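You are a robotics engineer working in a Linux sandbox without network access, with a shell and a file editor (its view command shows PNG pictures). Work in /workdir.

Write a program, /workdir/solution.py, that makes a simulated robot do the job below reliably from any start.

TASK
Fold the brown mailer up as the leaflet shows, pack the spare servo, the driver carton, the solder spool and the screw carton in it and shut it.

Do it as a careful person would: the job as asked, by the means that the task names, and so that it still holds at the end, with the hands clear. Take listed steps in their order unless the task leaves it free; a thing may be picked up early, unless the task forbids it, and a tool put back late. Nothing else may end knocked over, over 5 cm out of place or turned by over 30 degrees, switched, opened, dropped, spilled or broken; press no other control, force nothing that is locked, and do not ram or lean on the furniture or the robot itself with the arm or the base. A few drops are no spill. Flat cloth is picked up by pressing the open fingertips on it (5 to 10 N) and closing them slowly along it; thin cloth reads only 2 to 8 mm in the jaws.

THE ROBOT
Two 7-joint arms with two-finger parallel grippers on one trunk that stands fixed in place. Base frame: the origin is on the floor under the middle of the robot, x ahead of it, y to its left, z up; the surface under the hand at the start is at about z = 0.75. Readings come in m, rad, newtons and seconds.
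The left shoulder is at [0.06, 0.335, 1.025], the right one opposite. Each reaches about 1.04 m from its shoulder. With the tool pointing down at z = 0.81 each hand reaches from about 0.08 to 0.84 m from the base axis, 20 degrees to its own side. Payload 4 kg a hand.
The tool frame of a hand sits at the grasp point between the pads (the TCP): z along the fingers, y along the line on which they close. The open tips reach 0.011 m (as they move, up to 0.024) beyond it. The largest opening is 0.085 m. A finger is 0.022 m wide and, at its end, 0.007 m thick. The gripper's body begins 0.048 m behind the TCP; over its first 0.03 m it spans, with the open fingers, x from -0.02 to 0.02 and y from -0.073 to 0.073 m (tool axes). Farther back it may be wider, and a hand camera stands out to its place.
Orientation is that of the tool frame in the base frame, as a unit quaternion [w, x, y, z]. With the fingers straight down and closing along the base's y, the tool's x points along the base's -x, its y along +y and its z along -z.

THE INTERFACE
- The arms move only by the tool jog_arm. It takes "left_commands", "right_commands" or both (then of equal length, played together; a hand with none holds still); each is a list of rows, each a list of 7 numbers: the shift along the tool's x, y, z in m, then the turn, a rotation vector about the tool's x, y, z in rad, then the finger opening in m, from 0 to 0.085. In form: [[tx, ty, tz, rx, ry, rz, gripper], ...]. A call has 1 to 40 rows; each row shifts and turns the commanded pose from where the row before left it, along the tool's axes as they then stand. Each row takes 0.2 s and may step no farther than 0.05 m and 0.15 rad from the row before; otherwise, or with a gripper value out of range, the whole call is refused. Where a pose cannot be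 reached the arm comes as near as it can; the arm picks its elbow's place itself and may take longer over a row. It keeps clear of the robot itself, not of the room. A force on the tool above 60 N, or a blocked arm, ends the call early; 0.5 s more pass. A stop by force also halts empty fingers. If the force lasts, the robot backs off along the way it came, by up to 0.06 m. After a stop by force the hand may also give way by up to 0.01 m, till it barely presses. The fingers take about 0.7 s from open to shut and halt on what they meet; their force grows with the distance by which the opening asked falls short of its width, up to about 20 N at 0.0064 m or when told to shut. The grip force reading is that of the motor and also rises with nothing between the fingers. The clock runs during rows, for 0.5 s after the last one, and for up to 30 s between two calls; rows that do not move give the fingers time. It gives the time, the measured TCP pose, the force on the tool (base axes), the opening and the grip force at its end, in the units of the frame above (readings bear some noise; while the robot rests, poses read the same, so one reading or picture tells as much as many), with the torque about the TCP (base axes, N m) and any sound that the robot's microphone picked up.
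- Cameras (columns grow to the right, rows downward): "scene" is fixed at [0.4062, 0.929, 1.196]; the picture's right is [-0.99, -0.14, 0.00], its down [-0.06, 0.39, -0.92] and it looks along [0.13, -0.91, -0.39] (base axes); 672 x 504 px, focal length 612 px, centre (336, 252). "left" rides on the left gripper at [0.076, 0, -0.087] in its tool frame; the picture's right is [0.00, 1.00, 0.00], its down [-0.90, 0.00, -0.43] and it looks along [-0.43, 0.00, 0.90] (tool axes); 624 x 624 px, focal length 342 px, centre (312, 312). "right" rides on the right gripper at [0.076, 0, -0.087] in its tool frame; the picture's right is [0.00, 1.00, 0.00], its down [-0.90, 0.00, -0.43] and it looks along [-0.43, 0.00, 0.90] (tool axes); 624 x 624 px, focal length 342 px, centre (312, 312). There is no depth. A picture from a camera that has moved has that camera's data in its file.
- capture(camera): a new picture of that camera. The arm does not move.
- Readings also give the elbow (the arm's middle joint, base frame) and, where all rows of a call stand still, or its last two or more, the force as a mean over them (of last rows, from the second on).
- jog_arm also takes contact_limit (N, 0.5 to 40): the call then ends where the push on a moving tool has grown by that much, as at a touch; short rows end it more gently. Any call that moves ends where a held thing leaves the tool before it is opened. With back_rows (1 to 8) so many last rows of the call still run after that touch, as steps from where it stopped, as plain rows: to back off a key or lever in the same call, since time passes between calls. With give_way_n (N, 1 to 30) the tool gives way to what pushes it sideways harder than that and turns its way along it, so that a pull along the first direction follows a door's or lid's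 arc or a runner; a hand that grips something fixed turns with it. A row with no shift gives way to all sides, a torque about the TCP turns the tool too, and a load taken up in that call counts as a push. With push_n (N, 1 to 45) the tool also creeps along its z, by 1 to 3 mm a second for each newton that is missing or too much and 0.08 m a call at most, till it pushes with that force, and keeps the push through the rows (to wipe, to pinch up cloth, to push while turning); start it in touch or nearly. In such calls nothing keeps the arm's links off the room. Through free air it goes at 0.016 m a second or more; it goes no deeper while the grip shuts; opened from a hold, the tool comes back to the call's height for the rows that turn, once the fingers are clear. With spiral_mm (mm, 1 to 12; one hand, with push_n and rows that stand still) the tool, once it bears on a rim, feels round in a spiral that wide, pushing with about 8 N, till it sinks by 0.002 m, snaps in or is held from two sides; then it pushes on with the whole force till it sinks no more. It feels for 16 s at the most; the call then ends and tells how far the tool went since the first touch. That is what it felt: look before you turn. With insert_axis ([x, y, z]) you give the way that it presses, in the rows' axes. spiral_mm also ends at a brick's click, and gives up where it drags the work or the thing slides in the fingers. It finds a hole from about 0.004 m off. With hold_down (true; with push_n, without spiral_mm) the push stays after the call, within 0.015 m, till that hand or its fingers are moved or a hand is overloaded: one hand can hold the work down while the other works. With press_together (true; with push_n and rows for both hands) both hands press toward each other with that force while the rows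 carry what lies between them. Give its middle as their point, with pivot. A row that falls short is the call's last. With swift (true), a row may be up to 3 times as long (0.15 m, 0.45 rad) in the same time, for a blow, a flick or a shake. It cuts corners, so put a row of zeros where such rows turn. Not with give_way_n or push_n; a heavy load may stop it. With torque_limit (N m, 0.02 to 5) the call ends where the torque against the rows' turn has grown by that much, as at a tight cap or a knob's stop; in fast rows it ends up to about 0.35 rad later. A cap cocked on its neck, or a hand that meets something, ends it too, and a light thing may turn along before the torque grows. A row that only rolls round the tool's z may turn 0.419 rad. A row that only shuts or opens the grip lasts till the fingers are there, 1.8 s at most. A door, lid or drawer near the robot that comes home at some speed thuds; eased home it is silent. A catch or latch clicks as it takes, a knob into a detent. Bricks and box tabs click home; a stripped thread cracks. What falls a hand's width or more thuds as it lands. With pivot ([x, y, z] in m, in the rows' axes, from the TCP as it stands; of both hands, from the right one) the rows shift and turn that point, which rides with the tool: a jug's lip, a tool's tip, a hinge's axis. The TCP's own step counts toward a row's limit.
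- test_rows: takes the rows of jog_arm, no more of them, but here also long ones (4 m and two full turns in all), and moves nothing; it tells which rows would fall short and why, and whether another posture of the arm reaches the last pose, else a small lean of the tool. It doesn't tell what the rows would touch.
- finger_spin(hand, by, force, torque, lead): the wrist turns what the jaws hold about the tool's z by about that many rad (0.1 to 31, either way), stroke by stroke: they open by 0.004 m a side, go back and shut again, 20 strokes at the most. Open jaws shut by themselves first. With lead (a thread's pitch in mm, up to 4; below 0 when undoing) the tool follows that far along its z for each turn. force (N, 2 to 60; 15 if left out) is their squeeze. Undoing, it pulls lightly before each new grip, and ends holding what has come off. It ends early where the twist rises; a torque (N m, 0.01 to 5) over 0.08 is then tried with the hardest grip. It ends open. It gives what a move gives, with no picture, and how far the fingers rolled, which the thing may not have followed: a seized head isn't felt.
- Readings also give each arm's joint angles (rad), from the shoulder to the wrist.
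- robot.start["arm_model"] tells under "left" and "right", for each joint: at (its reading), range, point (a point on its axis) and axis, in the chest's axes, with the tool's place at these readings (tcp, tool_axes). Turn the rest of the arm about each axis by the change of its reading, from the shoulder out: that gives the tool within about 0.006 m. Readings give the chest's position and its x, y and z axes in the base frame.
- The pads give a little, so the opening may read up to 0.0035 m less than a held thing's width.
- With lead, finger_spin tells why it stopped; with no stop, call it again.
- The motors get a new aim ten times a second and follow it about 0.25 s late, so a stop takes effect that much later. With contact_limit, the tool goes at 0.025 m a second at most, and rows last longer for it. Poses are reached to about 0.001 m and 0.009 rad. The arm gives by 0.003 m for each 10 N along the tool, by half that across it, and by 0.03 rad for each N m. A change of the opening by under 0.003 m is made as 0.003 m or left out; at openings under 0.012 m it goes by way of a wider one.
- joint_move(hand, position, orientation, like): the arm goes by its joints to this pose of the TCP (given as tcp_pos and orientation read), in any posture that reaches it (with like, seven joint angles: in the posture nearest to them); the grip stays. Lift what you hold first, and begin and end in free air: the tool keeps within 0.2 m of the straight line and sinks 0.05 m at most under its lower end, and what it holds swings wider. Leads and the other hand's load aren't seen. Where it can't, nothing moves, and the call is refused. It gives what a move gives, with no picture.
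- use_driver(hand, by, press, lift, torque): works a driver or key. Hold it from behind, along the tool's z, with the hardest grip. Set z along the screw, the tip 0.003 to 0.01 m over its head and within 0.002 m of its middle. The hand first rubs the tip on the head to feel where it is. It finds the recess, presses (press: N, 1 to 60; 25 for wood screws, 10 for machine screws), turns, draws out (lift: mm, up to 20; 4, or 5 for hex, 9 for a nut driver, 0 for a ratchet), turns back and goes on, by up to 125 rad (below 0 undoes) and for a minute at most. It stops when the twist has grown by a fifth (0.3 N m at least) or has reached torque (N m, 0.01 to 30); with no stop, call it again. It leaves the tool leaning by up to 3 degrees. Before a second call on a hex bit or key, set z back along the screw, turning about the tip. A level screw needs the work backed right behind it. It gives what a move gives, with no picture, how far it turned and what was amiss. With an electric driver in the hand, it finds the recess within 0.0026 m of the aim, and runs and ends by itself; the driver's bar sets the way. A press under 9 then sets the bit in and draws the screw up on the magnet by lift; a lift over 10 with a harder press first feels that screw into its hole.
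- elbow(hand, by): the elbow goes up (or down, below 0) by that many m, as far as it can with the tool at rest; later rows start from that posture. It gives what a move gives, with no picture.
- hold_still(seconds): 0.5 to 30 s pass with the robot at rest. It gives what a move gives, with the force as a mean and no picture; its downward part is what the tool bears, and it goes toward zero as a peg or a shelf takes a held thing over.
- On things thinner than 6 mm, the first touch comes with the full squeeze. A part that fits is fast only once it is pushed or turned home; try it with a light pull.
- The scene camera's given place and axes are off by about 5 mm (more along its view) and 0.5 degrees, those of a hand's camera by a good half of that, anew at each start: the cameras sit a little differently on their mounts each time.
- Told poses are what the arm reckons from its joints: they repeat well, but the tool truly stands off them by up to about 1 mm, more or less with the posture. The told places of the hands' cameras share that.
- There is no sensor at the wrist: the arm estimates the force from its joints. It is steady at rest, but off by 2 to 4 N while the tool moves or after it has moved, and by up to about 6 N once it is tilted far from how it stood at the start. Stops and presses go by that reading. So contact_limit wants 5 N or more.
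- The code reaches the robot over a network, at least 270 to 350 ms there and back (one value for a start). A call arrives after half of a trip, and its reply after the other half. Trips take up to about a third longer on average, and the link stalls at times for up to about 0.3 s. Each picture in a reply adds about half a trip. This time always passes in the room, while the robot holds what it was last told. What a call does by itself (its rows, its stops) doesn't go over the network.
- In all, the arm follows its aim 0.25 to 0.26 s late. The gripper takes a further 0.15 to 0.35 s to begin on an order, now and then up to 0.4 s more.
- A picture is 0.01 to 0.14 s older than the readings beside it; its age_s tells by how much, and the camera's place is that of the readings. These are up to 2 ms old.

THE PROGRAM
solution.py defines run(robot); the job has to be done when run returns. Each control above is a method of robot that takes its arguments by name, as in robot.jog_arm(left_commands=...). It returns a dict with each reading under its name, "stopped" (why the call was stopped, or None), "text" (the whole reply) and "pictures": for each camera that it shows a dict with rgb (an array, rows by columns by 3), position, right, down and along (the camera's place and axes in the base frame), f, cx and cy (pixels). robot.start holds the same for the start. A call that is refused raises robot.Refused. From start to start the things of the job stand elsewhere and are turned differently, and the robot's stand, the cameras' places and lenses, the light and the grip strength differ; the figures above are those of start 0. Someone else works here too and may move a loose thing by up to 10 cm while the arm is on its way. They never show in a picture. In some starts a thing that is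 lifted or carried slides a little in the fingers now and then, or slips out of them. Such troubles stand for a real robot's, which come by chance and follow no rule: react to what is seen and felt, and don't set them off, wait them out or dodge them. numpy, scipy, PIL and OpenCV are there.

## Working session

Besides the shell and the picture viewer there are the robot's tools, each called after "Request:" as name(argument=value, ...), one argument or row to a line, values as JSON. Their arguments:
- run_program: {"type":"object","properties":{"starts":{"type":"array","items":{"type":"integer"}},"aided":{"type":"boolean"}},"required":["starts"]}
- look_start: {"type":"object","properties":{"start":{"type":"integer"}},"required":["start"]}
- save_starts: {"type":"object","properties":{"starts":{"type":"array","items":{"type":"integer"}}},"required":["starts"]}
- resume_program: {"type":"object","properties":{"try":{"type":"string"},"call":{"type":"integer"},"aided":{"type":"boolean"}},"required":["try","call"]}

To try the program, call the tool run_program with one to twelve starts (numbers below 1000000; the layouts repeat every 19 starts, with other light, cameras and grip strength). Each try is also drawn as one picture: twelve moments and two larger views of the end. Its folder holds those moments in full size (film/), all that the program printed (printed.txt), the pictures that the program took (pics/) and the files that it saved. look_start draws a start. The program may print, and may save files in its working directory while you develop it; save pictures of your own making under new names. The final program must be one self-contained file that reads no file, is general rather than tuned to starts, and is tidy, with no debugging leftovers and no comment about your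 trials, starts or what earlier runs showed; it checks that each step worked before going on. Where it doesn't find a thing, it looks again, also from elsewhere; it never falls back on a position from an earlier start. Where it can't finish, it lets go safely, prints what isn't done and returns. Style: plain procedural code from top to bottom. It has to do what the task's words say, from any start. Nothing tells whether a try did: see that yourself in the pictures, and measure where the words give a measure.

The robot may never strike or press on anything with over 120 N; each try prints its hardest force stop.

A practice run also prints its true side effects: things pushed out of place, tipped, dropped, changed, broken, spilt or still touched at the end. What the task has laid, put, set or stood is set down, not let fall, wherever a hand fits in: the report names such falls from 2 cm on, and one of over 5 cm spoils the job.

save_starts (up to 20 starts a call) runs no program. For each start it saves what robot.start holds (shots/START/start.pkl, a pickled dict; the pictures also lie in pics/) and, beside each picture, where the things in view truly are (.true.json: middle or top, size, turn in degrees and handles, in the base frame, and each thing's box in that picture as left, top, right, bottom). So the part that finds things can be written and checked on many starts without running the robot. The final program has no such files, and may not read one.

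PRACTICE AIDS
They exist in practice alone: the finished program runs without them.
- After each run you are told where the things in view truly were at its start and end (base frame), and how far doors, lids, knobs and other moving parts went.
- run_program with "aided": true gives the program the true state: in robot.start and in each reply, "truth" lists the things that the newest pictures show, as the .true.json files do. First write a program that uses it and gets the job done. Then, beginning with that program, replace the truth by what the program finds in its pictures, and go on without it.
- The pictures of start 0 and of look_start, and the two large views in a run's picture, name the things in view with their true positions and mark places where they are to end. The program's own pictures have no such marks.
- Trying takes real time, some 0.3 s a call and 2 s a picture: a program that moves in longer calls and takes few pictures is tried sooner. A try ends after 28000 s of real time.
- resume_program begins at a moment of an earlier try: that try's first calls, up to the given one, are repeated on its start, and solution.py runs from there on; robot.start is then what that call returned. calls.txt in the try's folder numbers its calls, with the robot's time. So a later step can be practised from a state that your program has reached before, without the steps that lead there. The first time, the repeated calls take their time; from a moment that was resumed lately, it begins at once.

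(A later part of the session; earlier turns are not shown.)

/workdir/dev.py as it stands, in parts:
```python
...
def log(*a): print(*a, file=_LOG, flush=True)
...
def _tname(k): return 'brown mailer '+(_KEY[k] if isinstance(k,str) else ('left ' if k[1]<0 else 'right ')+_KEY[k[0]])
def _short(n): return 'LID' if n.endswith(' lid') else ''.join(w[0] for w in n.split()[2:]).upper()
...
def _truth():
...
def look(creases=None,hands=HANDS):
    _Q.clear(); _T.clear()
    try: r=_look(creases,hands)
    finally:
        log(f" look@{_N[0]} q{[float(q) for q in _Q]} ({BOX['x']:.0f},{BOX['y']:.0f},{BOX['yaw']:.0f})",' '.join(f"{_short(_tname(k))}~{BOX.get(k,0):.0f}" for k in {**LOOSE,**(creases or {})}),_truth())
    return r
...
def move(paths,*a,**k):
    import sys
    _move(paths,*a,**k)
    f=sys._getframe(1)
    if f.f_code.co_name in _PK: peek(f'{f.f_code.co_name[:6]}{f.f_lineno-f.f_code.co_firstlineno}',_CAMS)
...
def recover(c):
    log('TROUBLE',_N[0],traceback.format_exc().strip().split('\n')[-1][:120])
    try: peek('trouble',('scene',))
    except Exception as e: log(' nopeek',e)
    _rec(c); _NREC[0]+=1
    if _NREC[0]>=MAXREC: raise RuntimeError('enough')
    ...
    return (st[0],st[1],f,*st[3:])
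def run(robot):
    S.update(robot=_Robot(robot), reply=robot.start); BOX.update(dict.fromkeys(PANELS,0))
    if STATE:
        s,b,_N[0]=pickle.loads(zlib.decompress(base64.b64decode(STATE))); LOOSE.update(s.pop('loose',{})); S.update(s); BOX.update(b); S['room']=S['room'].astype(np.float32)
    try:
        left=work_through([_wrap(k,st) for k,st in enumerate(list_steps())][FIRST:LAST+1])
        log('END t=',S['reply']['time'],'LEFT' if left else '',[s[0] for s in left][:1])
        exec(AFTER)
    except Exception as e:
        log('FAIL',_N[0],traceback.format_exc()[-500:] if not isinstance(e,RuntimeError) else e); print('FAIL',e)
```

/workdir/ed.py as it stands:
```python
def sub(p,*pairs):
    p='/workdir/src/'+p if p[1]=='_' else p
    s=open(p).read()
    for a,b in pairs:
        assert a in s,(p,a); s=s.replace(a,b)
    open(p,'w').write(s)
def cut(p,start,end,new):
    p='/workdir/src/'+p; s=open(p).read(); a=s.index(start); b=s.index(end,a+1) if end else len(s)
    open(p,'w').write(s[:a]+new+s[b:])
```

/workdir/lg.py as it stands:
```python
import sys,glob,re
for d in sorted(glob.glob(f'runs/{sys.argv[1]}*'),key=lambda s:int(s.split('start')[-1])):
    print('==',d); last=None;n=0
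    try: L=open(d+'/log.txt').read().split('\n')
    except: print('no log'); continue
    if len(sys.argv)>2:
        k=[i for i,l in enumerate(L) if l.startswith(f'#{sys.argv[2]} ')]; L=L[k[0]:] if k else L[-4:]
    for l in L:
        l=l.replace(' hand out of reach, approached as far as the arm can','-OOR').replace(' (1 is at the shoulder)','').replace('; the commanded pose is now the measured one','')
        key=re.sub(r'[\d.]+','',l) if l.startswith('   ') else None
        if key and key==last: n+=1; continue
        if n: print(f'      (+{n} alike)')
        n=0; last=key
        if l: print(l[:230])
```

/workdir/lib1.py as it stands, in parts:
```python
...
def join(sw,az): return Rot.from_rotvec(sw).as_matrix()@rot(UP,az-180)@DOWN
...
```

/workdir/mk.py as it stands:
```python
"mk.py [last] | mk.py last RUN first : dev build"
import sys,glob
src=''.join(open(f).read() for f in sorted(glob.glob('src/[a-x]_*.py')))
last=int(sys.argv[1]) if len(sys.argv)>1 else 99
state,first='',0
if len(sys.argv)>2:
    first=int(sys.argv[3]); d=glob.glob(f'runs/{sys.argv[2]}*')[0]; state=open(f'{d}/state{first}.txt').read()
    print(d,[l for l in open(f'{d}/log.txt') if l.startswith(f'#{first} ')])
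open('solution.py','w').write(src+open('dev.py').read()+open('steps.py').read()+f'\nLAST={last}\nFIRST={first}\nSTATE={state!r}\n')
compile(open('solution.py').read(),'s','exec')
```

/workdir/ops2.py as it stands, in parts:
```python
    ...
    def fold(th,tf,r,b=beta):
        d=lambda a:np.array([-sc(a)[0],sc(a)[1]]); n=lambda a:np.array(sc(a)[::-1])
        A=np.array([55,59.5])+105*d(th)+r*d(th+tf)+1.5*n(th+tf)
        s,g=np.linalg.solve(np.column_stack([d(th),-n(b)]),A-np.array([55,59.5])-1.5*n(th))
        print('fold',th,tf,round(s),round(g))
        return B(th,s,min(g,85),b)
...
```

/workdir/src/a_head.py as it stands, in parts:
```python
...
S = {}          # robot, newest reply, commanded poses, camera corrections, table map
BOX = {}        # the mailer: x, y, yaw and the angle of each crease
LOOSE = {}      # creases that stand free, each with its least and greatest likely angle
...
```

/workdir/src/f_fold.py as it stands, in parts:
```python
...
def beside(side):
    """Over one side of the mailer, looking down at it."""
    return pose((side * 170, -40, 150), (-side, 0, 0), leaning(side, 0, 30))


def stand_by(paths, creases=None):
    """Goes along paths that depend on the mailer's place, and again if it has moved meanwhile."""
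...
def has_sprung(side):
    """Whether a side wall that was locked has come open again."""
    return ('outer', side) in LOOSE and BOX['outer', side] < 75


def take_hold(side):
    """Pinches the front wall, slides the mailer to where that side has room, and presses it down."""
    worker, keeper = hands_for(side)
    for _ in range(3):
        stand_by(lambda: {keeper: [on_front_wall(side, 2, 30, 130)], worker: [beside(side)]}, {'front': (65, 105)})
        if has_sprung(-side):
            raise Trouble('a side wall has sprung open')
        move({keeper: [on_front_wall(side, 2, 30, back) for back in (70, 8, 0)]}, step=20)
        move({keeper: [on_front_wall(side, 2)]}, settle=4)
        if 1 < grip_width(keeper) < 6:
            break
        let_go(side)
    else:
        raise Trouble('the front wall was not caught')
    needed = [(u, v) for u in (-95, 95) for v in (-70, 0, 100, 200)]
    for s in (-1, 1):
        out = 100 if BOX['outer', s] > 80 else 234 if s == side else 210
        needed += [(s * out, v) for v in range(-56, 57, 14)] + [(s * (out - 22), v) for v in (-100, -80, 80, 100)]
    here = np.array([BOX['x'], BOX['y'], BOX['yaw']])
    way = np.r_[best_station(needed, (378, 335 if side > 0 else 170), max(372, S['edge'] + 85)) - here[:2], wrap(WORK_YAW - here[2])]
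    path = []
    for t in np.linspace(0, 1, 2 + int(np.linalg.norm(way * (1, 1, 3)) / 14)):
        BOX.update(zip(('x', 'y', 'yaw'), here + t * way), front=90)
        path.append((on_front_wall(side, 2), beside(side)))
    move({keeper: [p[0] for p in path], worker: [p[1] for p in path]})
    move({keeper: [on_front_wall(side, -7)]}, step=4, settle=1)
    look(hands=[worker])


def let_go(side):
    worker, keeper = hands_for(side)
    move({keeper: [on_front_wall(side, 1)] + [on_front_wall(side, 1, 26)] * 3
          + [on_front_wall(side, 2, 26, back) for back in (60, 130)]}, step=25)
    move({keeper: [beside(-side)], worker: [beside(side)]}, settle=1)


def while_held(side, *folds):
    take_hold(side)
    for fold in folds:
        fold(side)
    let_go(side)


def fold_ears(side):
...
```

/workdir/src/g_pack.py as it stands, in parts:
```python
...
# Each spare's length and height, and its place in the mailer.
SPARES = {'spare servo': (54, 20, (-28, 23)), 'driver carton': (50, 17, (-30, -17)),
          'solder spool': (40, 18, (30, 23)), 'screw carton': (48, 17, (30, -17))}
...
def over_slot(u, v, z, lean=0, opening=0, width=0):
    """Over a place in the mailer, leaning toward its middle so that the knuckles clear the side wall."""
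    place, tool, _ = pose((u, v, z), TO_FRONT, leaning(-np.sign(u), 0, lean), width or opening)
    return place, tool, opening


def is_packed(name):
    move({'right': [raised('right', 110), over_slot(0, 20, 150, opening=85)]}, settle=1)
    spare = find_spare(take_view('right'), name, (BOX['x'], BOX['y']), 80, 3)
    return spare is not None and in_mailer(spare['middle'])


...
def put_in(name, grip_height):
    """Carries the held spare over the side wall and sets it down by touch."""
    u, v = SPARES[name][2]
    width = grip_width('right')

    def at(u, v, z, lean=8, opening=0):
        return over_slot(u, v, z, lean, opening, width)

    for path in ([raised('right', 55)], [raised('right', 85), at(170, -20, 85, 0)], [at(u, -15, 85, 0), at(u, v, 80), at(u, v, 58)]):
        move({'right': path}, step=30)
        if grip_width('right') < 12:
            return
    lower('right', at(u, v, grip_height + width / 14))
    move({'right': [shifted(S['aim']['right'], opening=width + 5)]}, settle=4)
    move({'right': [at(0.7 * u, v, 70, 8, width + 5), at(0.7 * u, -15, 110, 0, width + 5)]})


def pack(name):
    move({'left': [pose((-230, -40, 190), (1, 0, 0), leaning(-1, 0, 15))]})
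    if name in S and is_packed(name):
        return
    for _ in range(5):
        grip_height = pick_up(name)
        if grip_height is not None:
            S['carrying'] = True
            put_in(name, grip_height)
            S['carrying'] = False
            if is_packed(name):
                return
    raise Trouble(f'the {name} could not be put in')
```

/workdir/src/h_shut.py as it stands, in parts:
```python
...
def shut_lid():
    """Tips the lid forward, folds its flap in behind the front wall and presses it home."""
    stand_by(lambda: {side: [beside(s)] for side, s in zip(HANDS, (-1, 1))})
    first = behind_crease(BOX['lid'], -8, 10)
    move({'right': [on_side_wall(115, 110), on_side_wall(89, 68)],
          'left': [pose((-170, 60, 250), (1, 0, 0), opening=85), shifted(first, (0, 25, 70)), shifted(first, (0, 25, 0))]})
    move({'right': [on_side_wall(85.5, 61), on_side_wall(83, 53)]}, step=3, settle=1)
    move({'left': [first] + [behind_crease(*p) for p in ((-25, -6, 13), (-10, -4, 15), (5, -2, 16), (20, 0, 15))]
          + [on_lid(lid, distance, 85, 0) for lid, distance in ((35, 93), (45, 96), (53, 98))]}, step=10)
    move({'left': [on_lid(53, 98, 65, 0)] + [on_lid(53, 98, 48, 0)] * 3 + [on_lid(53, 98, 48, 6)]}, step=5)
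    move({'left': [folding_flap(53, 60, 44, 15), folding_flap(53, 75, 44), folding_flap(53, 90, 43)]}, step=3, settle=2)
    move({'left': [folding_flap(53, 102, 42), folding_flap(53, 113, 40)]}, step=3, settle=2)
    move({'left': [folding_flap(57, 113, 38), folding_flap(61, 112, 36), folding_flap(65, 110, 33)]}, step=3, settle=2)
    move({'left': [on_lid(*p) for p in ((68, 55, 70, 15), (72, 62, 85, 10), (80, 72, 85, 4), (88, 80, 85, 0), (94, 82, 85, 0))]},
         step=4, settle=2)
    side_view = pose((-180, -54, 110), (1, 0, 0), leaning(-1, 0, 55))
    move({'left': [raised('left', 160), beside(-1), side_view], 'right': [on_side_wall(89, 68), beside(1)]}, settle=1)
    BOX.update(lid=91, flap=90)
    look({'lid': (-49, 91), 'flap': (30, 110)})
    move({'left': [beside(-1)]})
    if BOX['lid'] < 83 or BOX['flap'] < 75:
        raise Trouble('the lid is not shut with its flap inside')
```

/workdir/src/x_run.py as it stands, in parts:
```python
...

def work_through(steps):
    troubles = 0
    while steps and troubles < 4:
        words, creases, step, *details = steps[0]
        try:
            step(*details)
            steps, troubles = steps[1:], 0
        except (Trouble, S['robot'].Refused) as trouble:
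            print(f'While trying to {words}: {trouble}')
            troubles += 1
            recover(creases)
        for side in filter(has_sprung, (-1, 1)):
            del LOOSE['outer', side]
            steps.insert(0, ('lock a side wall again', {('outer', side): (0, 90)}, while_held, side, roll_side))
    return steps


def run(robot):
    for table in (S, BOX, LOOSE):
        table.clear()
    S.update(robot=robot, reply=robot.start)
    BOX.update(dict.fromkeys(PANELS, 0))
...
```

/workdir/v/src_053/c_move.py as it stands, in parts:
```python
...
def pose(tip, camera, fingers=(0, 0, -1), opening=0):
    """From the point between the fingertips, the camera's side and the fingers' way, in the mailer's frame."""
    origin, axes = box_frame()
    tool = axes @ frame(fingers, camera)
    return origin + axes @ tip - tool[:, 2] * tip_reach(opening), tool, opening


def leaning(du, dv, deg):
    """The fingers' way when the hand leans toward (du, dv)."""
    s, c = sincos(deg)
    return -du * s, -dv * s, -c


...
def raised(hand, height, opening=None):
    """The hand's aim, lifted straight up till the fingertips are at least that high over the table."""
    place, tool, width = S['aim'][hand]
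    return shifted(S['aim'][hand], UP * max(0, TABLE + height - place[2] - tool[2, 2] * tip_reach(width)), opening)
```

```bash
cd /workdir && python3 - <<'E'
from ed import *
sub('f_fold.py',("if has_sprung(-side):","if has_sprung(-1) or has_sprung(1):"),
 ("""        fold(side)
    let_go(side)
""","""        fold(side)
    let_go(side)
    look()
"""))
sub('g_pack.py',("""def is_packed(name):
    move({'right': [raised('right', 110), over_slot(0, 20, 150, opening=85)]}, settle=1)
""","""def watching():
    \"\"\"The left hand, out of the way, with all of the mailer in its camera's view.\"\"\"
    return pose((-195, -45, 130), (1, 0, 0), leaning(-1, 0, 42))


def is_packed(name):
    stand_by(lambda: {'left': [watching()], 'right': [raised('right', 110), over_slot(0, 20, 150, opening=85)]})
"""),
("""    move({'left': [pose((-230, -40, 190), (1, 0, 0), leaning(-1, 0, 15))]})
""","""    move({'left': [watching()]})
"""),
("""    for path in ([raised('right', 55)], [raised""","""    look(hands=['left'])
    for path in ([raised('right', 55)], [raised"""),
("(54, 20, (-28, 23))","(54, 20, (-28, 24))"))
sub('h_shut.py',("""    side_view = pose((-180, -54, 110), (1, 0, 0), leaning(-1, 0, 55))
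""",""),("beside(-1), side_view]","beside(-1), watching()]"),("""    move({'left': [beside(-1)]})
""",""))
cut('x_run.py','def work_through','def run(','''def work_through(steps):
    """Does the steps in order, trying again after a trouble. Returns those that are left."""
    troubles = 0
    for _ in range(40):
        if not steps or troubles == 4:
            break
        words, creases, step, *details = steps[0]
        try:
            step(*details)
            steps, troubles = steps[1:], 0
        except (Trouble, S['robot'].Refused) as trouble:
            print(f'While trying to {words}: {trouble}')
            troubles += 1
            recover(creases)
        for side in filter(has_sprung, (-1, 1)):
            del LOOSE['outer', side]
            steps.insert(0, ('lock a side wall again', {('outer', side): (0, 90)}, while_held, side, roll_side))
    return steps


''')
# quieter log
sub('dev.py',("""        log(f" look@{_N[0]} q{[float(q) for q in _Q]} ({BOX['x']:.0f},{BOX['y']:.0f},{BOX['yaw']:.0f})",' '.join(f"{_short(_tname(k))}~{BOX.get(k,0):.0f}" for k in {**LOOSE,**(creases or {})}),_truth())""",
"""        log(f" look@{_N[0]} q{max(_Q or [0])} ({BOX['x']:.0f},{BOX['y']:.0f},{BOX['yaw']:.0f})"+('' if locals().get('r') else ' MOVED'),' '.join(f"{_short(_tname(k))}~{BOX.get(k,0):.0f}" for k in {**LOOSE,**(creases or {})}),_truth())"""))
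E
python3 mk.py
```

```text
(no output)
```

Request:
run_program(
  starts=[12,14,2,3,4,6],
  aided=true,
)

```text
start 12: the program ran to its end; ended at 1161 s after 516 calls; force stops 0; side effects: none; picture: runs/054_start12/film.png
truly, at the start (base frame, m): brown mailer middle [0.49, 0.14, 0.751], turned -156.0 degrees; spare servo middle [0.59, -0.243, 0.766], turned -94.0 degrees; brown mailer inside top [0.491, 0.136, 0.753], turned -156.0 degrees; driver carton middle [0.585, -0.327, 0.764], turned -94.0 degrees; solder spool middle [0.5, -0.238, 0.765], turned -94.0 degrees; screw carton middle [0.495, -0.322, 0.764], turned -94.0 degrees; brown mailer right back ear middle [0.428, 0.023, 0.751], turned to 0.0 degrees (shut 90.0, open 0.0); brown mailer right outer wall middle [0.387, 0.094, 0.751], turned to -0.0 degrees (shut 90.0, open 0.0); brown mailer back wall middle [0.524, 0.064, 0.751], turned to -0.0 degrees (shut 90.0, open 0.0); picking board middle [0.543, -0.283, 0.753], turned -94.0 degrees; brown mailer right wall top middle [0.357, 0.081, 0.751], turned to 0.0 degrees (shut 90.0, open 0.0); brown mailer right inner wall middle [0.328, 0.068, 0.751], turned to 0.0 degrees (shut 90.0, open 0.0); brown mailer right front ear middle [0.362, 0.173, 0.751], turned to -0.0 degrees (shut 90.0, open 0.0); brown mailer front wall middle [0.456, 0.216, 0.751], turned to 0.0 degrees (shut 90.0, open 0.0); brown mailer right lid wing middle [0.472, -0.049, 0.751], turned to 0.0 degrees (shut 90.0, open 0.0); brown mailer lid middle [0.557, -0.01, 0.751], turned to -0.0 degrees (shut 90.0, open 0.0)
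truly, at the end (base frame, m): brown mailer middle [0.303, 0.188, 0.751], turned -49.0 degrees; driver carton middle [0.261, 0.196, 0.761], turned -47.0 degrees; brown mailer tuck flap middle [0.265, 0.154, 0.878], turned to 42.1 degrees (shut 90.0, open 0.0); brown mailer right lid wing middle [0.375, 0.127, 0.846], turned to -6.0 degrees (shut 90.0, open 0.0); brown mailer lid middle [0.313, 0.196, 0.844], turned to 47.2 degrees (shut 90.0, open 0.0); brown mailer right wall top middle [0.356, 0.127, 0.81], turned to 88.7 degrees (shut 90.0, open 0.0); brown mailer right outer wall middle [0.358, 0.125, 0.781], turned to 89.5 degrees (shut 90.0, open 0.0); brown mailer right inner wall middle [0.353, 0.13, 0.781], turned to 90.6 degrees (shut 90.0, open 0.0); brown mailer left lid wing middle [0.257, 0.239, 0.829], turned to 97.5 degrees (shut 90.0, open 0.0); brown mailer left wall top middle [0.25, 0.248, 0.81], turned to 81.7 degrees (shut 90.0, open 0.0); brown mailer front wall middle [0.263, 0.152, 0.78], turned to 90.3 degrees (shut 90.0, open 0.0); brown mailer back wall middle [0.343, 0.223, 0.781], turned to 91.3 degrees (shut 90.0, open 0.0); brown mailer left inner wall middle [0.253, 0.245, 0.782], turned to 97.5 degrees (shut 90.0, open 0.0); brown mailer left outer wall middle [0.248, 0.25, 0.781], turned to 89.6 degrees (shut 90.0, open 0.0)
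truly, parts that move: brown mailer right back ear turns from 90 (shut) to 0 (open) degrees: 0 at the start, -52.5 to 148.7 on the way, 89.5 at the end; brown mailer right outer wall turns from 90 (shut) to 0 (open) degrees: -0 at the start, -0 to 90.5 on the way, 89.5 at the end; brown mailer back wall turns from 90 (shut) to 0 (open) degrees: -0 at the start, -0 to 154.4 on the way, 91.3 at the end; brown mailer right wall top turns from 90 (shut) to 0 (open) degrees: 0 at the start, -0.5 to 99 on the way, 88.7 at the end; brown mailer right inner wall turns from 90 (shut) to 0 (open) degrees: 0 at the start, 0 to 108.7 on the way, 90.6 at the end; brown mailer right front ear turns from 90 (shut) to 0 (open) degrees: -0 at the start, -25.5 to 151 on the way, 89.5 at the end; brown mailer front wall turns from 90 (shut) to 0 (open) degrees: 0 at the start, 0 to 145.5 on the way, 90.3 at the end; brown mailer right lid wing turns from 90 (shut) to 0 (open) degrees: 0 at the start, -45.7 to 95.1 on the way, -6 at the end
While trying to fold up the back wall: the holding hand does not bear on the card
While trying to shut the lid: the lid is not shut with its flap inside
While trying to shut the lid: the lid is not shut with its flap inside
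While trying to lock a side wall again: a pose is out of reach
While trying to lock a side wall again: a pose is out of reach
FAIL enough

start 14: the program ran to its end; ended at 996 s after 499 calls; force stops 0; side effects: none; picture: runs/054_start14/film.png
truly, at the start (base frame, m): brown mailer middle [0.359, 0.238, 0.751], turned -83.0 degrees; spare servo middle [0.445, -0.059, 0.766], turned -85.0 degrees; brown mailer inside top [0.363, 0.238, 0.753], turned -83.0 degrees; driver carton middle [0.452, -0.142, 0.764], turned -85.0 degrees; solder spool middle [0.355, -0.066, 0.765], turned -85.0 degrees; screw carton middle [0.362, -0.15, 0.764], turned -85.0 degrees; brown mailer back wall middle [0.441, 0.248, 0.751], turned to -0.0 degrees (shut 90.0, open 0.0); brown mailer lid middle [0.522, 0.259, 0.751], turned to -0.0 degrees (shut 90.0, open 0.0); brown mailer left lid wing middle [0.511, 0.351, 0.751], turned to 0.0 degrees (shut 90.0, open 0.0); brown mailer left back ear middle [0.427, 0.351, 0.751], turned to 0.0 degrees (shut 90.0, open 0.0); brown mailer right lid wing middle [0.534, 0.166, 0.751], turned to 0.0 degrees (shut 90.0, open 0.0); brown mailer right back ear middle [0.453, 0.145, 0.751], turned to 0.0 degrees (shut 90.0, open 0.0); brown mailer tuck flap middle [0.599, 0.268, 0.751], turned to -0.0 degrees (shut 90.0, open 0.0); brown mailer left outer wall middle [0.345, 0.349, 0.751], turned to -0.0 degrees (shut 90.0, open 0.0); brown mailer right outer wall middle [0.373, 0.126, 0.751], turned to -0.0 degrees (shut 90.0, open 0.0); brown mailer left wall top middle [0.34, 0.382, 0.751], turned to 0.0 degrees (shut 90.0, open 0.0)
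truly, at the end (base frame, m): brown mailer middle [0.38, 0.173, 0.751], turned -89.0 degrees; spare servo middle [0.406, 0.204, 0.763], turned -90.0 degrees; brown mailer inside top [0.384, 0.173, 0.753], turned -89.0 degrees; driver carton middle [0.366, 0.204, 0.761], turned -89.0 degrees; solder spool middle [0.406, 0.145, 0.762], turned -87.0 degrees; screw carton middle [0.362, -0.15, 0.764], turned -85.0 degrees; brown mailer right lid wing middle [0.465, 0.089, 0.859], turned to 50.3 degrees (shut 90.0, open 0.0); brown mailer left lid wing middle [0.459, 0.243, 0.862], turned to 99.1 degrees (shut 90.0, open 0.0); brown mailer tuck flap middle [0.506, 0.175, 0.911], turned to 52.3 degrees (shut 90.0, open 0.0); brown mailer right wall top middle [0.381, 0.092, 0.81], turned to 78.4 degrees (shut 90.0, open 0.0); brown mailer left wall top middle [0.378, 0.253, 0.81], turned to 78.8 degrees (shut 90.0, open 0.0); brown mailer lid middle [0.475, 0.174, 0.848], turned to -36.5 degrees (shut 90.0, open 0.0); brown mailer right back ear middle [0.414, 0.093, 0.781], turned to 89.4 degrees (shut 90.0, open 0.0); brown mailer right outer wall middle [0.381, 0.089, 0.781], turned to 89.6 degrees (shut 90.0, open 0.0); brown mailer right inner wall middle [0.381, 0.096, 0.782], turned to 100.7 degrees (shut 90.0, open 0.0); brown mailer left back ear middle [0.412, 0.253, 0.781], turned to 89.4 degrees (shut 90.0, open 0.0)
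truly, parts that move: brown mailer back wall turns from 90 (shut) to 0 (open) degrees: -0 at the start, -0 to 153.4 on the way, 84 at the end; brown mailer lid turns from 90 (shut) to 0 (open) degrees: -0 at the start, -36.5 to 6.2 on the way, -36.5 at the end; brown mailer left lid wing turns from 90 (shut) to 0 (open) degrees: 0 at the start, 0 to 172 on the way, 99.1 at the end; brown mailer left back ear turns from 90 (shut) to 0 (open) degrees: 0 at the start, -48.9 to 148 on the way, 89.4 at the end; brown mailer right lid wing turns from 90 (shut) to 0 (open) degrees: 0 at the start, 0 to 93.4 on the way, 50.3 at the end; brown mailer right back ear turns from 90 (shut) to 0 (open) degrees: 0 at the start, -48.9 to 149.8 on the way, 89.4 at the end; brown mailer tuck flap turns from 90 (shut) to 0 (open) degrees: -0 at the start, -31.2 to 89.6 on the way, 52.3 at the end; brown mailer left outer wall turns from 90 (shut) to 0 (open) degrees: -0 at the start, -0 to 90.5 on the way, 89.6 at the end
While trying to fold up the back wall: the holding hand does not bear on the card
While trying to pack the screw carton: the screw carton could not be put in
While trying to pack the screw carton: the screw carton could not be put in
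While trying to pack the screw carton: the screw carton could not be put in
While trying to pack the screw carton: the screw carton could not be put in
FAIL enough

start 2: the program ran to its end; ended at 785 s after 353 calls; force stops 0; side effects: none; picture: runs/054_start2/film.png
truly, at the start (base frame, m): brown mailer middle [0.436, 0.207, 0.751], turned -159.0 degrees; spare servo middle [0.308, -0.164, 0.766], turned 70.0 degrees; brown mailer inside top [0.437, 0.203, 0.753], turned -159.0 degrees; driver carton middle [0.337, -0.085, 0.764], turned 70.0 degrees; solder spool middle [0.393, -0.195, 0.765], turned 70.0 degrees; screw carton middle [0.422, -0.116, 0.764], turned 70.0 degrees; picking board middle [0.365, -0.14, 0.753], turned 70.0 degrees; orange t-shirt middle [0.665, -0.364, 0.789], its own corners (two of the hem, then the upper outer ends) [[0.67, -0.283, 0.756], [0.688, -0.359, 0.755], [0.567, -0.38, 0.755], [0.738, -0.303, 0.757]], the middle of its top edge [0.613, -0.456, 0.756], 17% lying open; shirt tub middle [0.655, -0.355, 0.79], turned -180.0 degrees; brown mailer left outer wall middle [0.541, 0.247, 0.751], turned to -0.0 degrees (shut 90.0, open 0.0); brown mailer left front ear middle [0.504, 0.32, 0.751], turned to -0.0 degrees (shut 90.0, open 0.0); brown mailer left wall top middle [0.571, 0.259, 0.751], turned to 0.0 degrees (shut 90.0, open 0.0); brown mailer front wall middle [0.407, 0.284, 0.751], turned to 0.0 degrees (shut 90.0, open 0.0); brown mailer left back ear middle [0.562, 0.168, 0.751], turned to 0.0 degrees (shut 90.0, open 0.0); brown mailer back wall middle [0.466, 0.129, 0.751], turned to -0.0 degrees (shut 90.0, open 0.0); brown mailer left inner wall middle [0.601, 0.27, 0.751],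 turned to 0.0 degrees (shut 90.0, open 0.0)
truly, at the end (base frame, m): brown mailer left wall top middle [0.365, 0.256, 0.81], turned to 80.7 degrees (shut 90.0, open 0.0); brown mailer right wall top middle [0.364, 0.096, 0.81], turned to 79.9 degrees (shut 90.0, open 0.0); brown mailer left outer wall middle [0.365, 0.259, 0.781], turned to 89.6 degrees (shut 90.0, open 0.0); brown mailer left inner wall middle [0.365, 0.252, 0.782], turned to 98.5 degrees (shut 90.0, open 0.0); brown mailer right outer wall middle [0.364, 0.092, 0.781], turned to 89.6 degrees (shut 90.0, open 0.0); brown mailer left lid wing middle [0.365, 0.245, 0.786], turned to 98.0 degrees (shut 90.0, open 0.0); brown mailer right inner wall middle [0.364, 0.099, 0.782], turned to 99.3 degrees (shut 90.0, open 0.0); brown mailer right lid wing middle [0.365, 0.107, 0.786], turned to 97.8 degrees (shut 90.0, open 0.0); picking board middle [0.365, -0.14, 0.753], turned 70.0 degrees; brown mailer lid middle [0.365, 0.176, 0.807], turned to 91.2 degrees (shut 90.0, open 0.0); brown mailer front wall middle [0.31, 0.176, 0.78], turned to 89.1 degrees (shut 90.0, open 0.0); brown mailer tuck flap middle [0.313, 0.176, 0.779], turned to 88.3 degrees (shut 90.0, open 0.0); brown mailer back wall middle [0.418, 0.175, 0.781], turned to 91.3 degrees (shut 90.0, open 0.0)
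truly, parts that move: brown mailer left outer wall turns from 90 (shut) to 0 (open) degrees: -0 at the start, -0 to 90.4 on the way, 89.6 at the end; brown mailer left front ear turns from 90 (shut) to 0 (open) degrees: -0 at the start, -27.9 to 154 on the way, 89.5 at the end; brown mailer left wall top turns from 90 (shut) to 0 (open) degrees: 0 at the start, 0 to 99.3 on the way, 80.7 at the end; brown mailer front wall turns from 90 (shut) to 0 (open) degrees: 0 at the start, 0 to 146.8 on the way, 89.1 at the end; brown mailer left back ear turns from 90 (shut) to 0 (open) degrees: 0 at the start, -52.8 to 147.7 on the way, 89.5 at the end; brown mailer back wall turns from 90 (shut) to 0 (open) degrees: -0 at the start, -0 to 154.5 on the way, 91.3 at the end; brown mailer left inner wall turns from 90 (shut) to 0 (open) degrees: 0 at the start, 0 to 109.1 on the way, 98.5 at the end; brown mailer tuck flap turns from 90 (shut) to 0 (open) degrees: -0 at the start, -32.1 to 111.5 on the way, 88.3 at the end

start 3: the program ran to its end; ended at 952 s after 439 calls; force stops 1, the hardest at 62 N; side effects: none; picture: runs/054_start3/film.png
truly, at the start (base frame, m): brown mailer middle [0.432, 0.143, 0.751], turned -132.0 degrees; spare servo middle [0.328, -0.287, 0.766], turned 86.0 degrees; brown mailer inside top [0.435, 0.14, 0.753], turned -132.0 degrees; driver carton middle [0.334, -0.204, 0.764], turned 86.0 degrees; solder spool middle [0.418, -0.293, 0.765], turned 86.0 degrees; screw carton middle [0.423, -0.21, 0.764], turned 86.0 degrees; picking board middle [0.376, -0.249, 0.753], turned 86.0 degrees; brown mailer back wall middle [0.495, 0.087, 0.751], turned to -0.0 degrees (shut 90.0, open 0.0); brown mailer front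 wall middle [0.371, 0.198, 0.751], turned to 0.0 degrees (shut 90.0, open 0.0); brown mailer right outer wall middle [0.358, 0.059, 0.751], turned to -0.0 degrees (shut 90.0, open 0.0); brown mailer left outer wall middle [0.507, 0.227, 0.751], turned to -0.0 degrees (shut 90.0, open 0.0); brown mailer right back ear middle [0.425, 0.011, 0.751], turned to 0.0 degrees (shut 90.0, open 0.0); brown mailer left back ear middle [0.562, 0.166, 0.751], turned to 0.0 degrees (shut 90.0, open 0.0); brown mailer right front ear middle [0.303, 0.12, 0.751], turned to -0.0 degrees (shut 90.0, open 0.0); brown mailer left front ear middle [0.44, 0.274, 0.751], turned to -0.0 degrees (shut 90.0, open 0.0); brown mailer right wall top middle [0.336, 0.034, 0.751], turned to 0.0 degrees (shut 90.0, open 0.0)
truly, at the end (base frame, m): brown mailer middle [0.279, 0.179, 0.751], turned -54.0 degrees; driver carton middle [0.243, 0.196, 0.761], turned 128.0 degrees; solder spool middle [0.325, 0.168, 0.762], turned 122.0 degrees; screw carton middle [0.288, 0.139, 0.761], turned 127.0 degrees; brown mailer right lid wing middle [0.348, 0.115, 0.85], turned to -14.2 degrees (shut 90.0, open 0.0); brown mailer right wall top middle [0.326, 0.114, 0.81], turned to 80.2 degrees (shut 90.0, open 0.0); brown mailer left lid wing middle [0.239, 0.236, 0.832], turned to 98.2 degrees (shut 90.0, open 0.0); brown mailer left wall top middle [0.232, 0.245, 0.81], turned to 80.5 degrees (shut 90.0, open 0.0); brown mailer right outer wall middle [0.328, 0.112, 0.781], turned to 89.6 degrees (shut 90.0, open 0.0); brown mailer tuck flap middle [0.24, 0.152, 0.879], turned to 52.3 degrees (shut 90.0, open 0.0); brown mailer right inner wall middle [0.323, 0.117, 0.782], turned to 99.0 degrees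 (shut 90.0, open 0.0); brown mailer left outer wall middle [0.23, 0.247, 0.781], turned to 89.6 degrees (shut 90.0, open 0.0); brown mailer lid middle [0.291, 0.188, 0.846], turned to 44.3 degrees (shut 90.0, open 0.0); brown mailer left inner wall middle [0.234, 0.242, 0.782], turned to 98.7 degrees (shut 90.0, open 0.0); brown mailer front wall middle [0.235, 0.148, 0.78], turned to 91.0 degrees (shut 90.0, open 0.0); brown mailer back wall middle [0.322, 0.211, 0.781], turned to 91.3 degrees (shut 90.0, open 0.0)
truly, parts that move: brown mailer back wall turns from 90 (shut) to 0 (open) degrees: -0 at the start, -0 to 154 on the way, 91.3 at the end; brown mailer front wall turns from 90 (shut) to 0 (open) degrees: 0 at the start, 0 to 144.9 on the way, 91 at the end; brown mailer right outer wall turns from 90 (shut) to 0 (open) degrees: -0 at the start, -0.6 to 90.4 on the way, 89.6 at the end; brown mailer left outer wall turns from 90 (shut) to 0 (open) degrees: -0 at the start, -0 to 90.4 on the way, 89.6 at the end; brown mailer right back ear turns from 90 (shut) to 0 (open) degrees: 0 at the start, -51.2 to 149.3 on the way, 89.5 at the end; brown mailer left back ear turns from 90 (shut) to 0 (open) degrees: 0 at the start, -51.2 to 146.9 on the way, 89.5 at the end; brown mailer right front ear turns from 90 (shut) to 0 (open) degrees: -0 at the start, -23.8 to 151.9 on the way, 89.5 at the end; brown mailer left front ear turns from 90 (shut) to 0 (open) degrees: -0 at the start, -23.8 to 153.4 on the way, 89.5 at the end
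While trying to shut the lid: a move was stopped: stopped in row 3 (left hand): the force on the tool passed its limit at 62 N (the readings are from after the stop); the commanded pose is now the measured one
While trying to shut the lid: the lid is not shut with its flap inside
While trying to shut the lid: a pose is out of reach
While trying to shut the lid: a pose is out of reach

start 4: the program ran to its end; ended at 918 s after 406 calls; force stops 1, the hardest at 62 N; side effects: none; picture: runs/054_start4/film.png
truly, at the start (base frame, m): brown mailer middle [0.403, 0.151, 0.751], turned -27.0 degrees; spare servo middle [0.276, -0.123, 0.766], turned 18.0 degrees; brown mailer inside top [0.405, 0.154, 0.753], turned -27.0 degrees; driver carton middle [0.356, -0.097, 0.764], turned 18.0 degrees; solder spool middle [0.303, -0.208, 0.765], turned 18.0 degrees; screw carton middle [0.383, -0.183, 0.764], turned 18.0 degrees; orange t-shirt middle [0.615, -0.414, 0.789], its own corners (two of the hem, then the upper outer ends) [[0.62, -0.333, 0.756], [0.638, -0.409, 0.755], [0.517, -0.43, 0.755], [0.688, -0.353, 0.757]], the middle of its top edge [0.562, -0.506, 0.756], 17% lying open; brown mailer back wall middle [0.441, 0.224, 0.751], turned to -0.0 degrees (shut 90.0, open 0.0); shirt tub middle [0.605, -0.405, 0.79], turned 180.0 degrees; brown mailer left back ear middle [0.348, 0.271, 0.751], turned to 0.0 degrees (shut 90.0, open 0.0); picking board middle [0.329, -0.153, 0.753], turned 18.0 degrees; brown mailer left outer wall middle [0.303, 0.202, 0.751], turned to -0.0 degrees (shut 90.0, open 0.0); brown mailer right back ear middle [0.533, 0.176, 0.751], turned to 0.0 degrees (shut 90.0, open 0.0); brown mailer lid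 middle [0.479, 0.297, 0.751], turned to -0.0 degrees (shut 90.0, open 0.0); brown mailer right outer wall middle [0.503, 0.099, 0.751], turned to -0.0 degrees (shut 90.0, open 0.0); brown mailer front wall middle [0.365, 0.077, 0.751], turned to 0.0 degrees (shut 90.0, open 0.0)
truly, at the end (base frame, m): brown mailer middle [0.339, 0.194, 0.751], turned -86.0 degrees; driver carton middle [0.333, 0.228, 0.761], turned 92.0 degrees; screw carton middle [0.337, 0.152, 0.761], turned 102.0 degrees; brown mailer right lid wing middle [0.342, 0.123, 0.825], turned to 92.5 degrees (shut 90.0, open 0.0); brown mailer right wall top middle [0.345, 0.114, 0.81], turned to 80.6 degrees (shut 90.0, open 0.0); brown mailer left lid wing middle [0.331, 0.263, 0.825], turned to 98.0 degrees (shut 90.0, open 0.0); brown mailer tuck flap middle [0.283, 0.19, 0.873], turned to 40.1 degrees (shut 90.0, open 0.0); brown mailer lid middle [0.35, 0.195, 0.842], turned to 50.9 degrees (shut 90.0, open 0.0); brown mailer left wall top middle [0.333, 0.274, 0.81], turned to 81.0 degrees (shut 90.0, open 0.0); brown mailer right outer wall middle [0.345, 0.111, 0.781], turned to 89.6 degrees (shut 90.0, open 0.0); brown mailer right inner wall middle [0.344, 0.118, 0.782], turned to 98.6 degrees (shut 90.0, open 0.0); brown mailer right front ear middle [0.315, 0.112, 0.779], turned to 89.5 degrees (shut 90.0, open 0.0); brown mailer left outer wall middle [0.332, 0.277, 0.781], turned to 89.6 degrees (shut 90.0, open 0.0); brown mailer left inner wall middle [0.333, 0.27, 0.782], turned to 98.2 degrees (shut 90.0, open 0.0); brown mailer back wall middle [0.392, 0.198, 0.781], turned to 91.3 degrees (shut 90.0, open 0.0); brown mailer front wall middle [0.285, 0.19, 0.78], turned to 90.6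 degrees (shut 90.0, open 0.0)
truly, parts that move: brown mailer back wall turns from 90 (shut) to 0 (open) degrees: -0 at the start, -0 to 154.9 on the way, 91.3 at the end; brown mailer left back ear turns from 90 (shut) to 0 (open) degrees: 0 at the start, -54.2 to 148 on the way, 89.5 at the end; brown mailer left outer wall turns from 90 (shut) to 0 (open) degrees: -0 at the start, -0 to 90.4 on the way, 89.6 at the end; brown mailer right back ear turns from 90 (shut) to 0 (open) degrees: 0 at the start, -54.2 to 148.2 on the way, 89.5 at the end; brown mailer lid turns from 90 (shut) to 0 (open) degrees: -0 at the start, -40.7 to 87.1 on the way, 50.9 at the end; brown mailer right outer wall turns from 90 (shut) to 0 (open) degrees: -0 at the start, -0.1 to 90.5 on the way, 89.6 at the end; brown mailer front wall turns from 90 (shut) to 0 (open) degrees: 0 at the start, 0 to 145.6 on the way, 90.6 at the end; brown mailer right front ear turns from 90 (shut) to 0 (open) degrees: -0 at the start, -26 to 151.5 on the way, 89.5 at the end
While trying to shut the lid: a move was stopped: stopped in row 17 (left hand): the force on the tool passed its limit at 62 N (the readings are from after the stop); the commanded pose is now the measured one
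While trying to shut the lid: the lid is not shut with its flap inside
While trying to shut the lid: the lid is not shut with its flap inside
While trying to shut the lid: the mailer cannot be made out

start 6: the program ran to its end; ended at 1098 s after 547 calls; force stops 0; side effects: none; picture: runs/054_start6/film.png
truly, at the start (base frame, m): brown mailer middle [0.439, 0.159, 0.751], turned -168.0 degrees; spare servo middle [0.545, -0.168, 0.766], turned -90.0 degrees; brown mailer inside top [0.44, 0.155, 0.753], turned -168.0 degrees; driver carton middle [0.545, -0.252, 0.764], turned -90.0 degrees; solder spool middle [0.455, -0.168, 0.765], turned -90.0 degrees; screw carton middle [0.455, -0.252, 0.764], turned -90.0 degrees; brown mailer left outer wall middle [0.549, 0.181, 0.751], turned to -0.0 degrees (shut 90.0, open 0.0); brown mailer left wall top middle [0.581, 0.188, 0.751], turned to 0.0 degrees (shut 90.0, open 0.0); brown mailer left back ear middle [0.557, 0.1, 0.751], turned to 0.0 degrees (shut 90.0, open 0.0); brown mailer left front ear middle [0.524, 0.26, 0.751], turned to -0.0 degrees (shut 90.0, open 0.0); brown mailer left inner wall middle [0.612, 0.194, 0.751], turned to 0.0 degrees (shut 90.0, open 0.0); brown mailer back wall middle [0.455, 0.077, 0.751], turned to -0.0 degrees (shut 90.0, open 0.0); brown mailer front wall middle [0.422, 0.24, 0.751], turned to 0.0 degrees (shut 90.0, open 0.0); picking board middle [0.5, -0.21, 0.753], turned -90.0 degrees; brown mailer left lid wing middle [0.563, 0.016, 0.751], turned to 0.0 degrees (shut 90.0, open 0.0); brown mailer lid middle [0.472, -0.002, 0.751], turned to -0.0 degrees (shut 90.0, open 0.0)
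truly, at the end (base frame, m): brown mailer middle [0.328, 0.198, 0.751], turned -76.0 degrees; driver carton middle [0.3, 0.228, 0.761], turned -75.0 degrees; screw carton middle [0.321, 0.164, 0.761], turned -75.0 degrees; brown mailer right lid wing middle [0.37, 0.115, 0.852], turned to -24.5 degrees (shut 90.0, open 0.0); brown mailer tuck flap middle [0.283, 0.187, 0.872], turned to 65.4 degrees (shut 90.0, open 0.0); brown mailer right wall top middle [0.348, 0.121, 0.81], turned to 88.8 degrees (shut 90.0, open 0.0); brown mailer lid middle [0.342, 0.202, 0.846], turned to 45.3 degrees (shut 90.0, open 0.0); brown mailer left lid wing middle [0.311, 0.266, 0.831], turned to 96.8 degrees (shut 90.0, open 0.0); brown mailer left wall top middle [0.309, 0.276, 0.81], turned to 80.9 degrees (shut 90.0, open 0.0); brown mailer right outer wall middle [0.349, 0.117, 0.781], turned to 89.5 degrees (shut 90.0, open 0.0); brown mailer left outer wall middle [0.308, 0.279, 0.781], turned to 89.6 degrees (shut 90.0, open 0.0); brown mailer left inner wall middle [0.31, 0.273, 0.782], turned to 98.3 degrees (shut 90.0, open 0.0); brown mailer back wall middle [0.38, 0.211, 0.781], turned to 91.3 degrees (shut 90.0, open 0.0); brown mailer front wall middle [0.276, 0.185, 0.78], turned to 90.7 degrees (shut 90.0, open 0.0); picking board middle [0.5, -0.21, 0.753], turned -90.0 degrees
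truly, parts that move: brown mailer left outer wall turns from 90 (shut) to 0 (open) degrees: -0 at the start, -0 to 90.4 on the way, 89.6 at the end; brown mailer left wall top turns from 90 (shut) to 0 (open) degrees: 0 at the start, 0 to 99 on the way, 80.9 at the end; brown mailer left back ear turns from 90 (shut) to 0 (open) degrees: 0 at the start, -48.3 to 147.4 on the way, 89.5 at the end; brown mailer left front ear turns from 90 (shut) to 0 (open) degrees: -0 at the start, -26.4 to 153 on the way, 89.5 at the end; brown mailer left inner wall turns from 90 (shut) to 0 (open) degrees: 0 at the start, 0 to 109 on the way, 98.3 at the end; brown mailer back wall turns from 90 (shut) to 0 (open) degrees: -0 at the start, -0 to 153.2 on the way, 91.3 at the end; brown mailer front wall turns from 90 (shut) to 0 (open) degrees: 0 at the start, 0 to 145.8 on the way, 90.7 at the end; brown mailer left lid wing turns from 90 (shut) to 0 (open) degrees: 0 at the start, 0 to 172 on the way, 96.8 at the end
While trying to slide it to where there is room: the blank could not be slid into place
While trying to shut the lid: the lid is not shut with its flap inside
While trying to shut the lid: the mailer cannot be made out
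While trying to shut the lid: the mailer cannot be made out
While trying to shut the lid: the mailer cannot be made out
FAIL enough
```

```bash
cd /workdir; for s in 12 14 3 6; do python3 lg.py 054_start$s 7 | sed -n '1,/^#9/p' | cut -c1-150 | grep -v "^#"; done
```

```text
== runs/054_start12
 look@201 q0.86 (384,172,-90) BW~89 LID~2 LOW~88 FW~90 err 0.5,0.9,-0.2 | 
 look@206 q0.8 (377,318,-90) BW~89 LID~1 LOW~88 err 0.9,0.7,-0.4 | 
   lift212 right -0.32>-0.32 dt1.2 Fz 7>1 1>1
   lift214 right -0.32>-0.22 dt4.2 Fz -2>-2 1>-0
  g roll_side 9.3
 look@224 q0.92 (376,318,-90) BW~90 LID~4 LOW~88 ROW~89 err 1.2,-0.7,0.1 | BW=91 RFE=90 RIW=102 ROW=90 RWT=77
  g fold_wing 33.3
 look@230 q0.92 (378,320,-90) BW~93 LID~0 LOW~88 ROW~90 RLW~95 err 1.5,-0.2,0.3 | RBE=90
 look@234 q0.78 (379,322,-90) BW~91 LID~0 LOW~90 ROW~88 err -0.0,1.8,-0.4 | RLW=50
 look@237 q0.81 (378,322,-90) BW~90 LID~1 LOW~91 ROW~88 FW~92 err 0.4,0.6,-0.1 | 
 look@242 q0.91 (380,171,-90) BW~89 LID~3 LOW~89 ROW~88 err 0.2,0.9,0.4 | 
  g fold_wing 7.2
 look@248 q0.98 (381,171,-90) BW~90 LID~-3 LOW~89 ROW~88 LLW~95 err -0.3,0.9,0.2 | BW=89
 look@253 q0.98 (381,171,-90) BW~90 LID~-40 LOW~88 ROW~88 TF~56 err -0.3,1.1,0.2 | 
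 look@257 q0.84 (383,171,-90) BW~87 LID~-38 LOW~87 ROW~88 TF~56 err 0.4,0.9,-0.1 | LLW=98
== runs/054_start14
 look@189 q0.83 (381,203,-89) BW~89 LID~3 LOW~90 FW~90 err -1.2,0.6,0.1 | 
 look@194 q0.75 (376,320,-89) BW~89 LID~2 LOW~90 err -2.1,-0.5,1.0 | 
   lift200 right -0.32>-0.32 dt1.1 Fz 7>8 -2>-2
      (+1 alike)
  g roll_side 9.6
 look@212 q0.88 (376,320,-87) BW~90 LID~4 LOW~90 ROW~89 err -0.2,-1.6,1.5 | RFE=90 RIW=102 ROW=90 RWT=77
  g fold_wing 34.0
 look@218 q0.96 (379,323,-87) BW~94 LID~0 LOW~90 ROW~90 RLW~95 err -0.4,-0.2,-0.0 | LID=2
 look@222 q0.75 (380,323,-87) BW~92 LID~-0 LOW~89 ROW~91 err -1.1,1.0,-0.2 | RBE=90 RLW=51
 look@225 q0.81 (380,323,-87) BW~92 LID~0 LOW~88 ROW~90 FW~91 err -0.7,1.3,0.2 | 
 look@230 q0.97 (378,169,-89) BW~91 LID~1 LOW~89 ROW~90 err -0.8,1.1,0.5 | 
   !!233 stopped in row 7 (left hand): LTT
  g fold_wing 8.4
 look@237 q0.77 (379,173,-89) BW~82 LID~-1 LOW~75 ROW~90 LLW~95 err 1.0,0.8,0.5 | BW=83 LIW=100 LWT=79
 look@242 q0.99 (378,174,-89) BW~86 LID~-38 LOW~89 ROW~90 TF~56 err -1.0,0.4,0.2 | 
 look@246 q0.89 (379,173,-89) BW~85 LID~-37 LOW~88 ROW~90 TF~56 err -0.9,0.3,0.1 | LLW=99
== runs/054_start3
 look@172 q0.88 (379,173,-90) BW~88 LID~2 LOW~89 FW~90 err -0.7,-0.4,0.1 | LBE=90
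 look@177 q0.81 (377,318,-90) BW~89 LID~1 LOW~89 err -1.0,-0.3,0.1 | 
   lift182 right -0.29>-0.26 dt2.4 Fz 17>17 -0>-1
      (+2 alike)
  g roll_side 9.2
 look@196 q0.88 (377,318,-89) BW~90 LID~4 LOW~89 ROW~89 err 0.0,-0.7,0.6 | BW=91 LIW=99 LWT=80 RFE=90 RIW=102 ROW=90
  g fold_wing 34.7
 look@202 q0.95 (379,320,-89) BW~93 LID~0 LOW~89 ROW~90 RLW~95 err -0.4,-0.1,0.1 | 
 look@206 q0.81 (380,319,-89) BW~92 LID~-0 LOW~89 ROW~89 err 0.0,1.0,0.1 | RLW=53 RWT=78
 look@209 q0.82 (380,319,-89) BW~91 LID~2 LOW~89 ROW~89 FW~90 err -0.3,1.1,0.1 | RBE=90
 look@214 q0.97 (377,169,-90) BW~90 LID~3 LOW~88 ROW~89 err -0.8,-0.2,-0.6 | 
   !!217 heard: click, click
  g fold_wing 7.6
 look@220 q0.96 (378,170,-90) BW~91 LID~-3 LOW~89 ROW~89 LLW~95 err -0.9,-0.8,0.2 | BW=89
 look@225 q0.97 (378,170,-90) BW~92 LID~-41 LOW~89 ROW~89 TF~56 err -1.1,-0.9,0.2 | 
 look@229 q0.86 (379,167,-89) BW~88 LID~-37 LOW~88 ROW~88 TF~56 err -0.0,-0.1,0.6 | LLW=98
== runs/054_start6
 look@324 q0.92 (381,169,-90) BW~88 LID~3 LOW~89 FW~90 err -0.8,0.8,0.4 | LBE=90
 look@329 q0.86 (378,319,-89) BW~89 LID~1 LOW~89 err -1.3,-0.0,0.6 | 
   lift335 right -0.32>-0.32 dt1.1 Fz 3>3 -1>-0
   lift337 right -0.32>-0.22 dt4.3 Fz 0>-0 1>1
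  g roll_side 9.3
 look@347 q0.97 (378,320,-89) BW~90 LID~2 LOW~89 ROW~89 err -0.2,-0.9,0.5 | BW=91 RFE=90 RIW=100 ROW=90
  g fold_wing 33.6
 look@353 q0.95 (380,323,-88) BW~93 LID~1 LOW~89 ROW~90 RLW~95 err -0.7,-0.5,-0.3 tilt2 | 
 look@357 q0.93 (380,322,-89) BW~93 LID~-1 LOW~90 ROW~90 err -0.2,1.8,-0.5 | RLW=52 RWT=79
 look@360 q0.83 (379,322,-88) BW~91 LID~2 LOW~89 ROW~89 FW~91 err -0.4,1.0,-0.4 | RBE=90
 look@365 q0.97 (379,170,-90) BW~90 LID~3 LOW~89 ROW~89 err -0.6,0.1,0.3 | LWT=80
  g fold_wing 7.5
 look@371 q0.99 (381,171,-89) BW~86 LID~-2 LOW~89 ROW~89 LLW~95 err -0.7,0.5,0.6 | BW=84 LIW=99
 look@376 q0.95 (380,171,-89) BW~91 LID~-40 LOW~89 ROW~89 TF~56 err -1.0,0.3,0.6 | BW=86
 look@380 q0.91 (383,169,-89) BW~88 LID~-36 LOW~88 ROW~89 TF~56 err -0.8,0.6,0.0 | LLW=98 RLW=50
```

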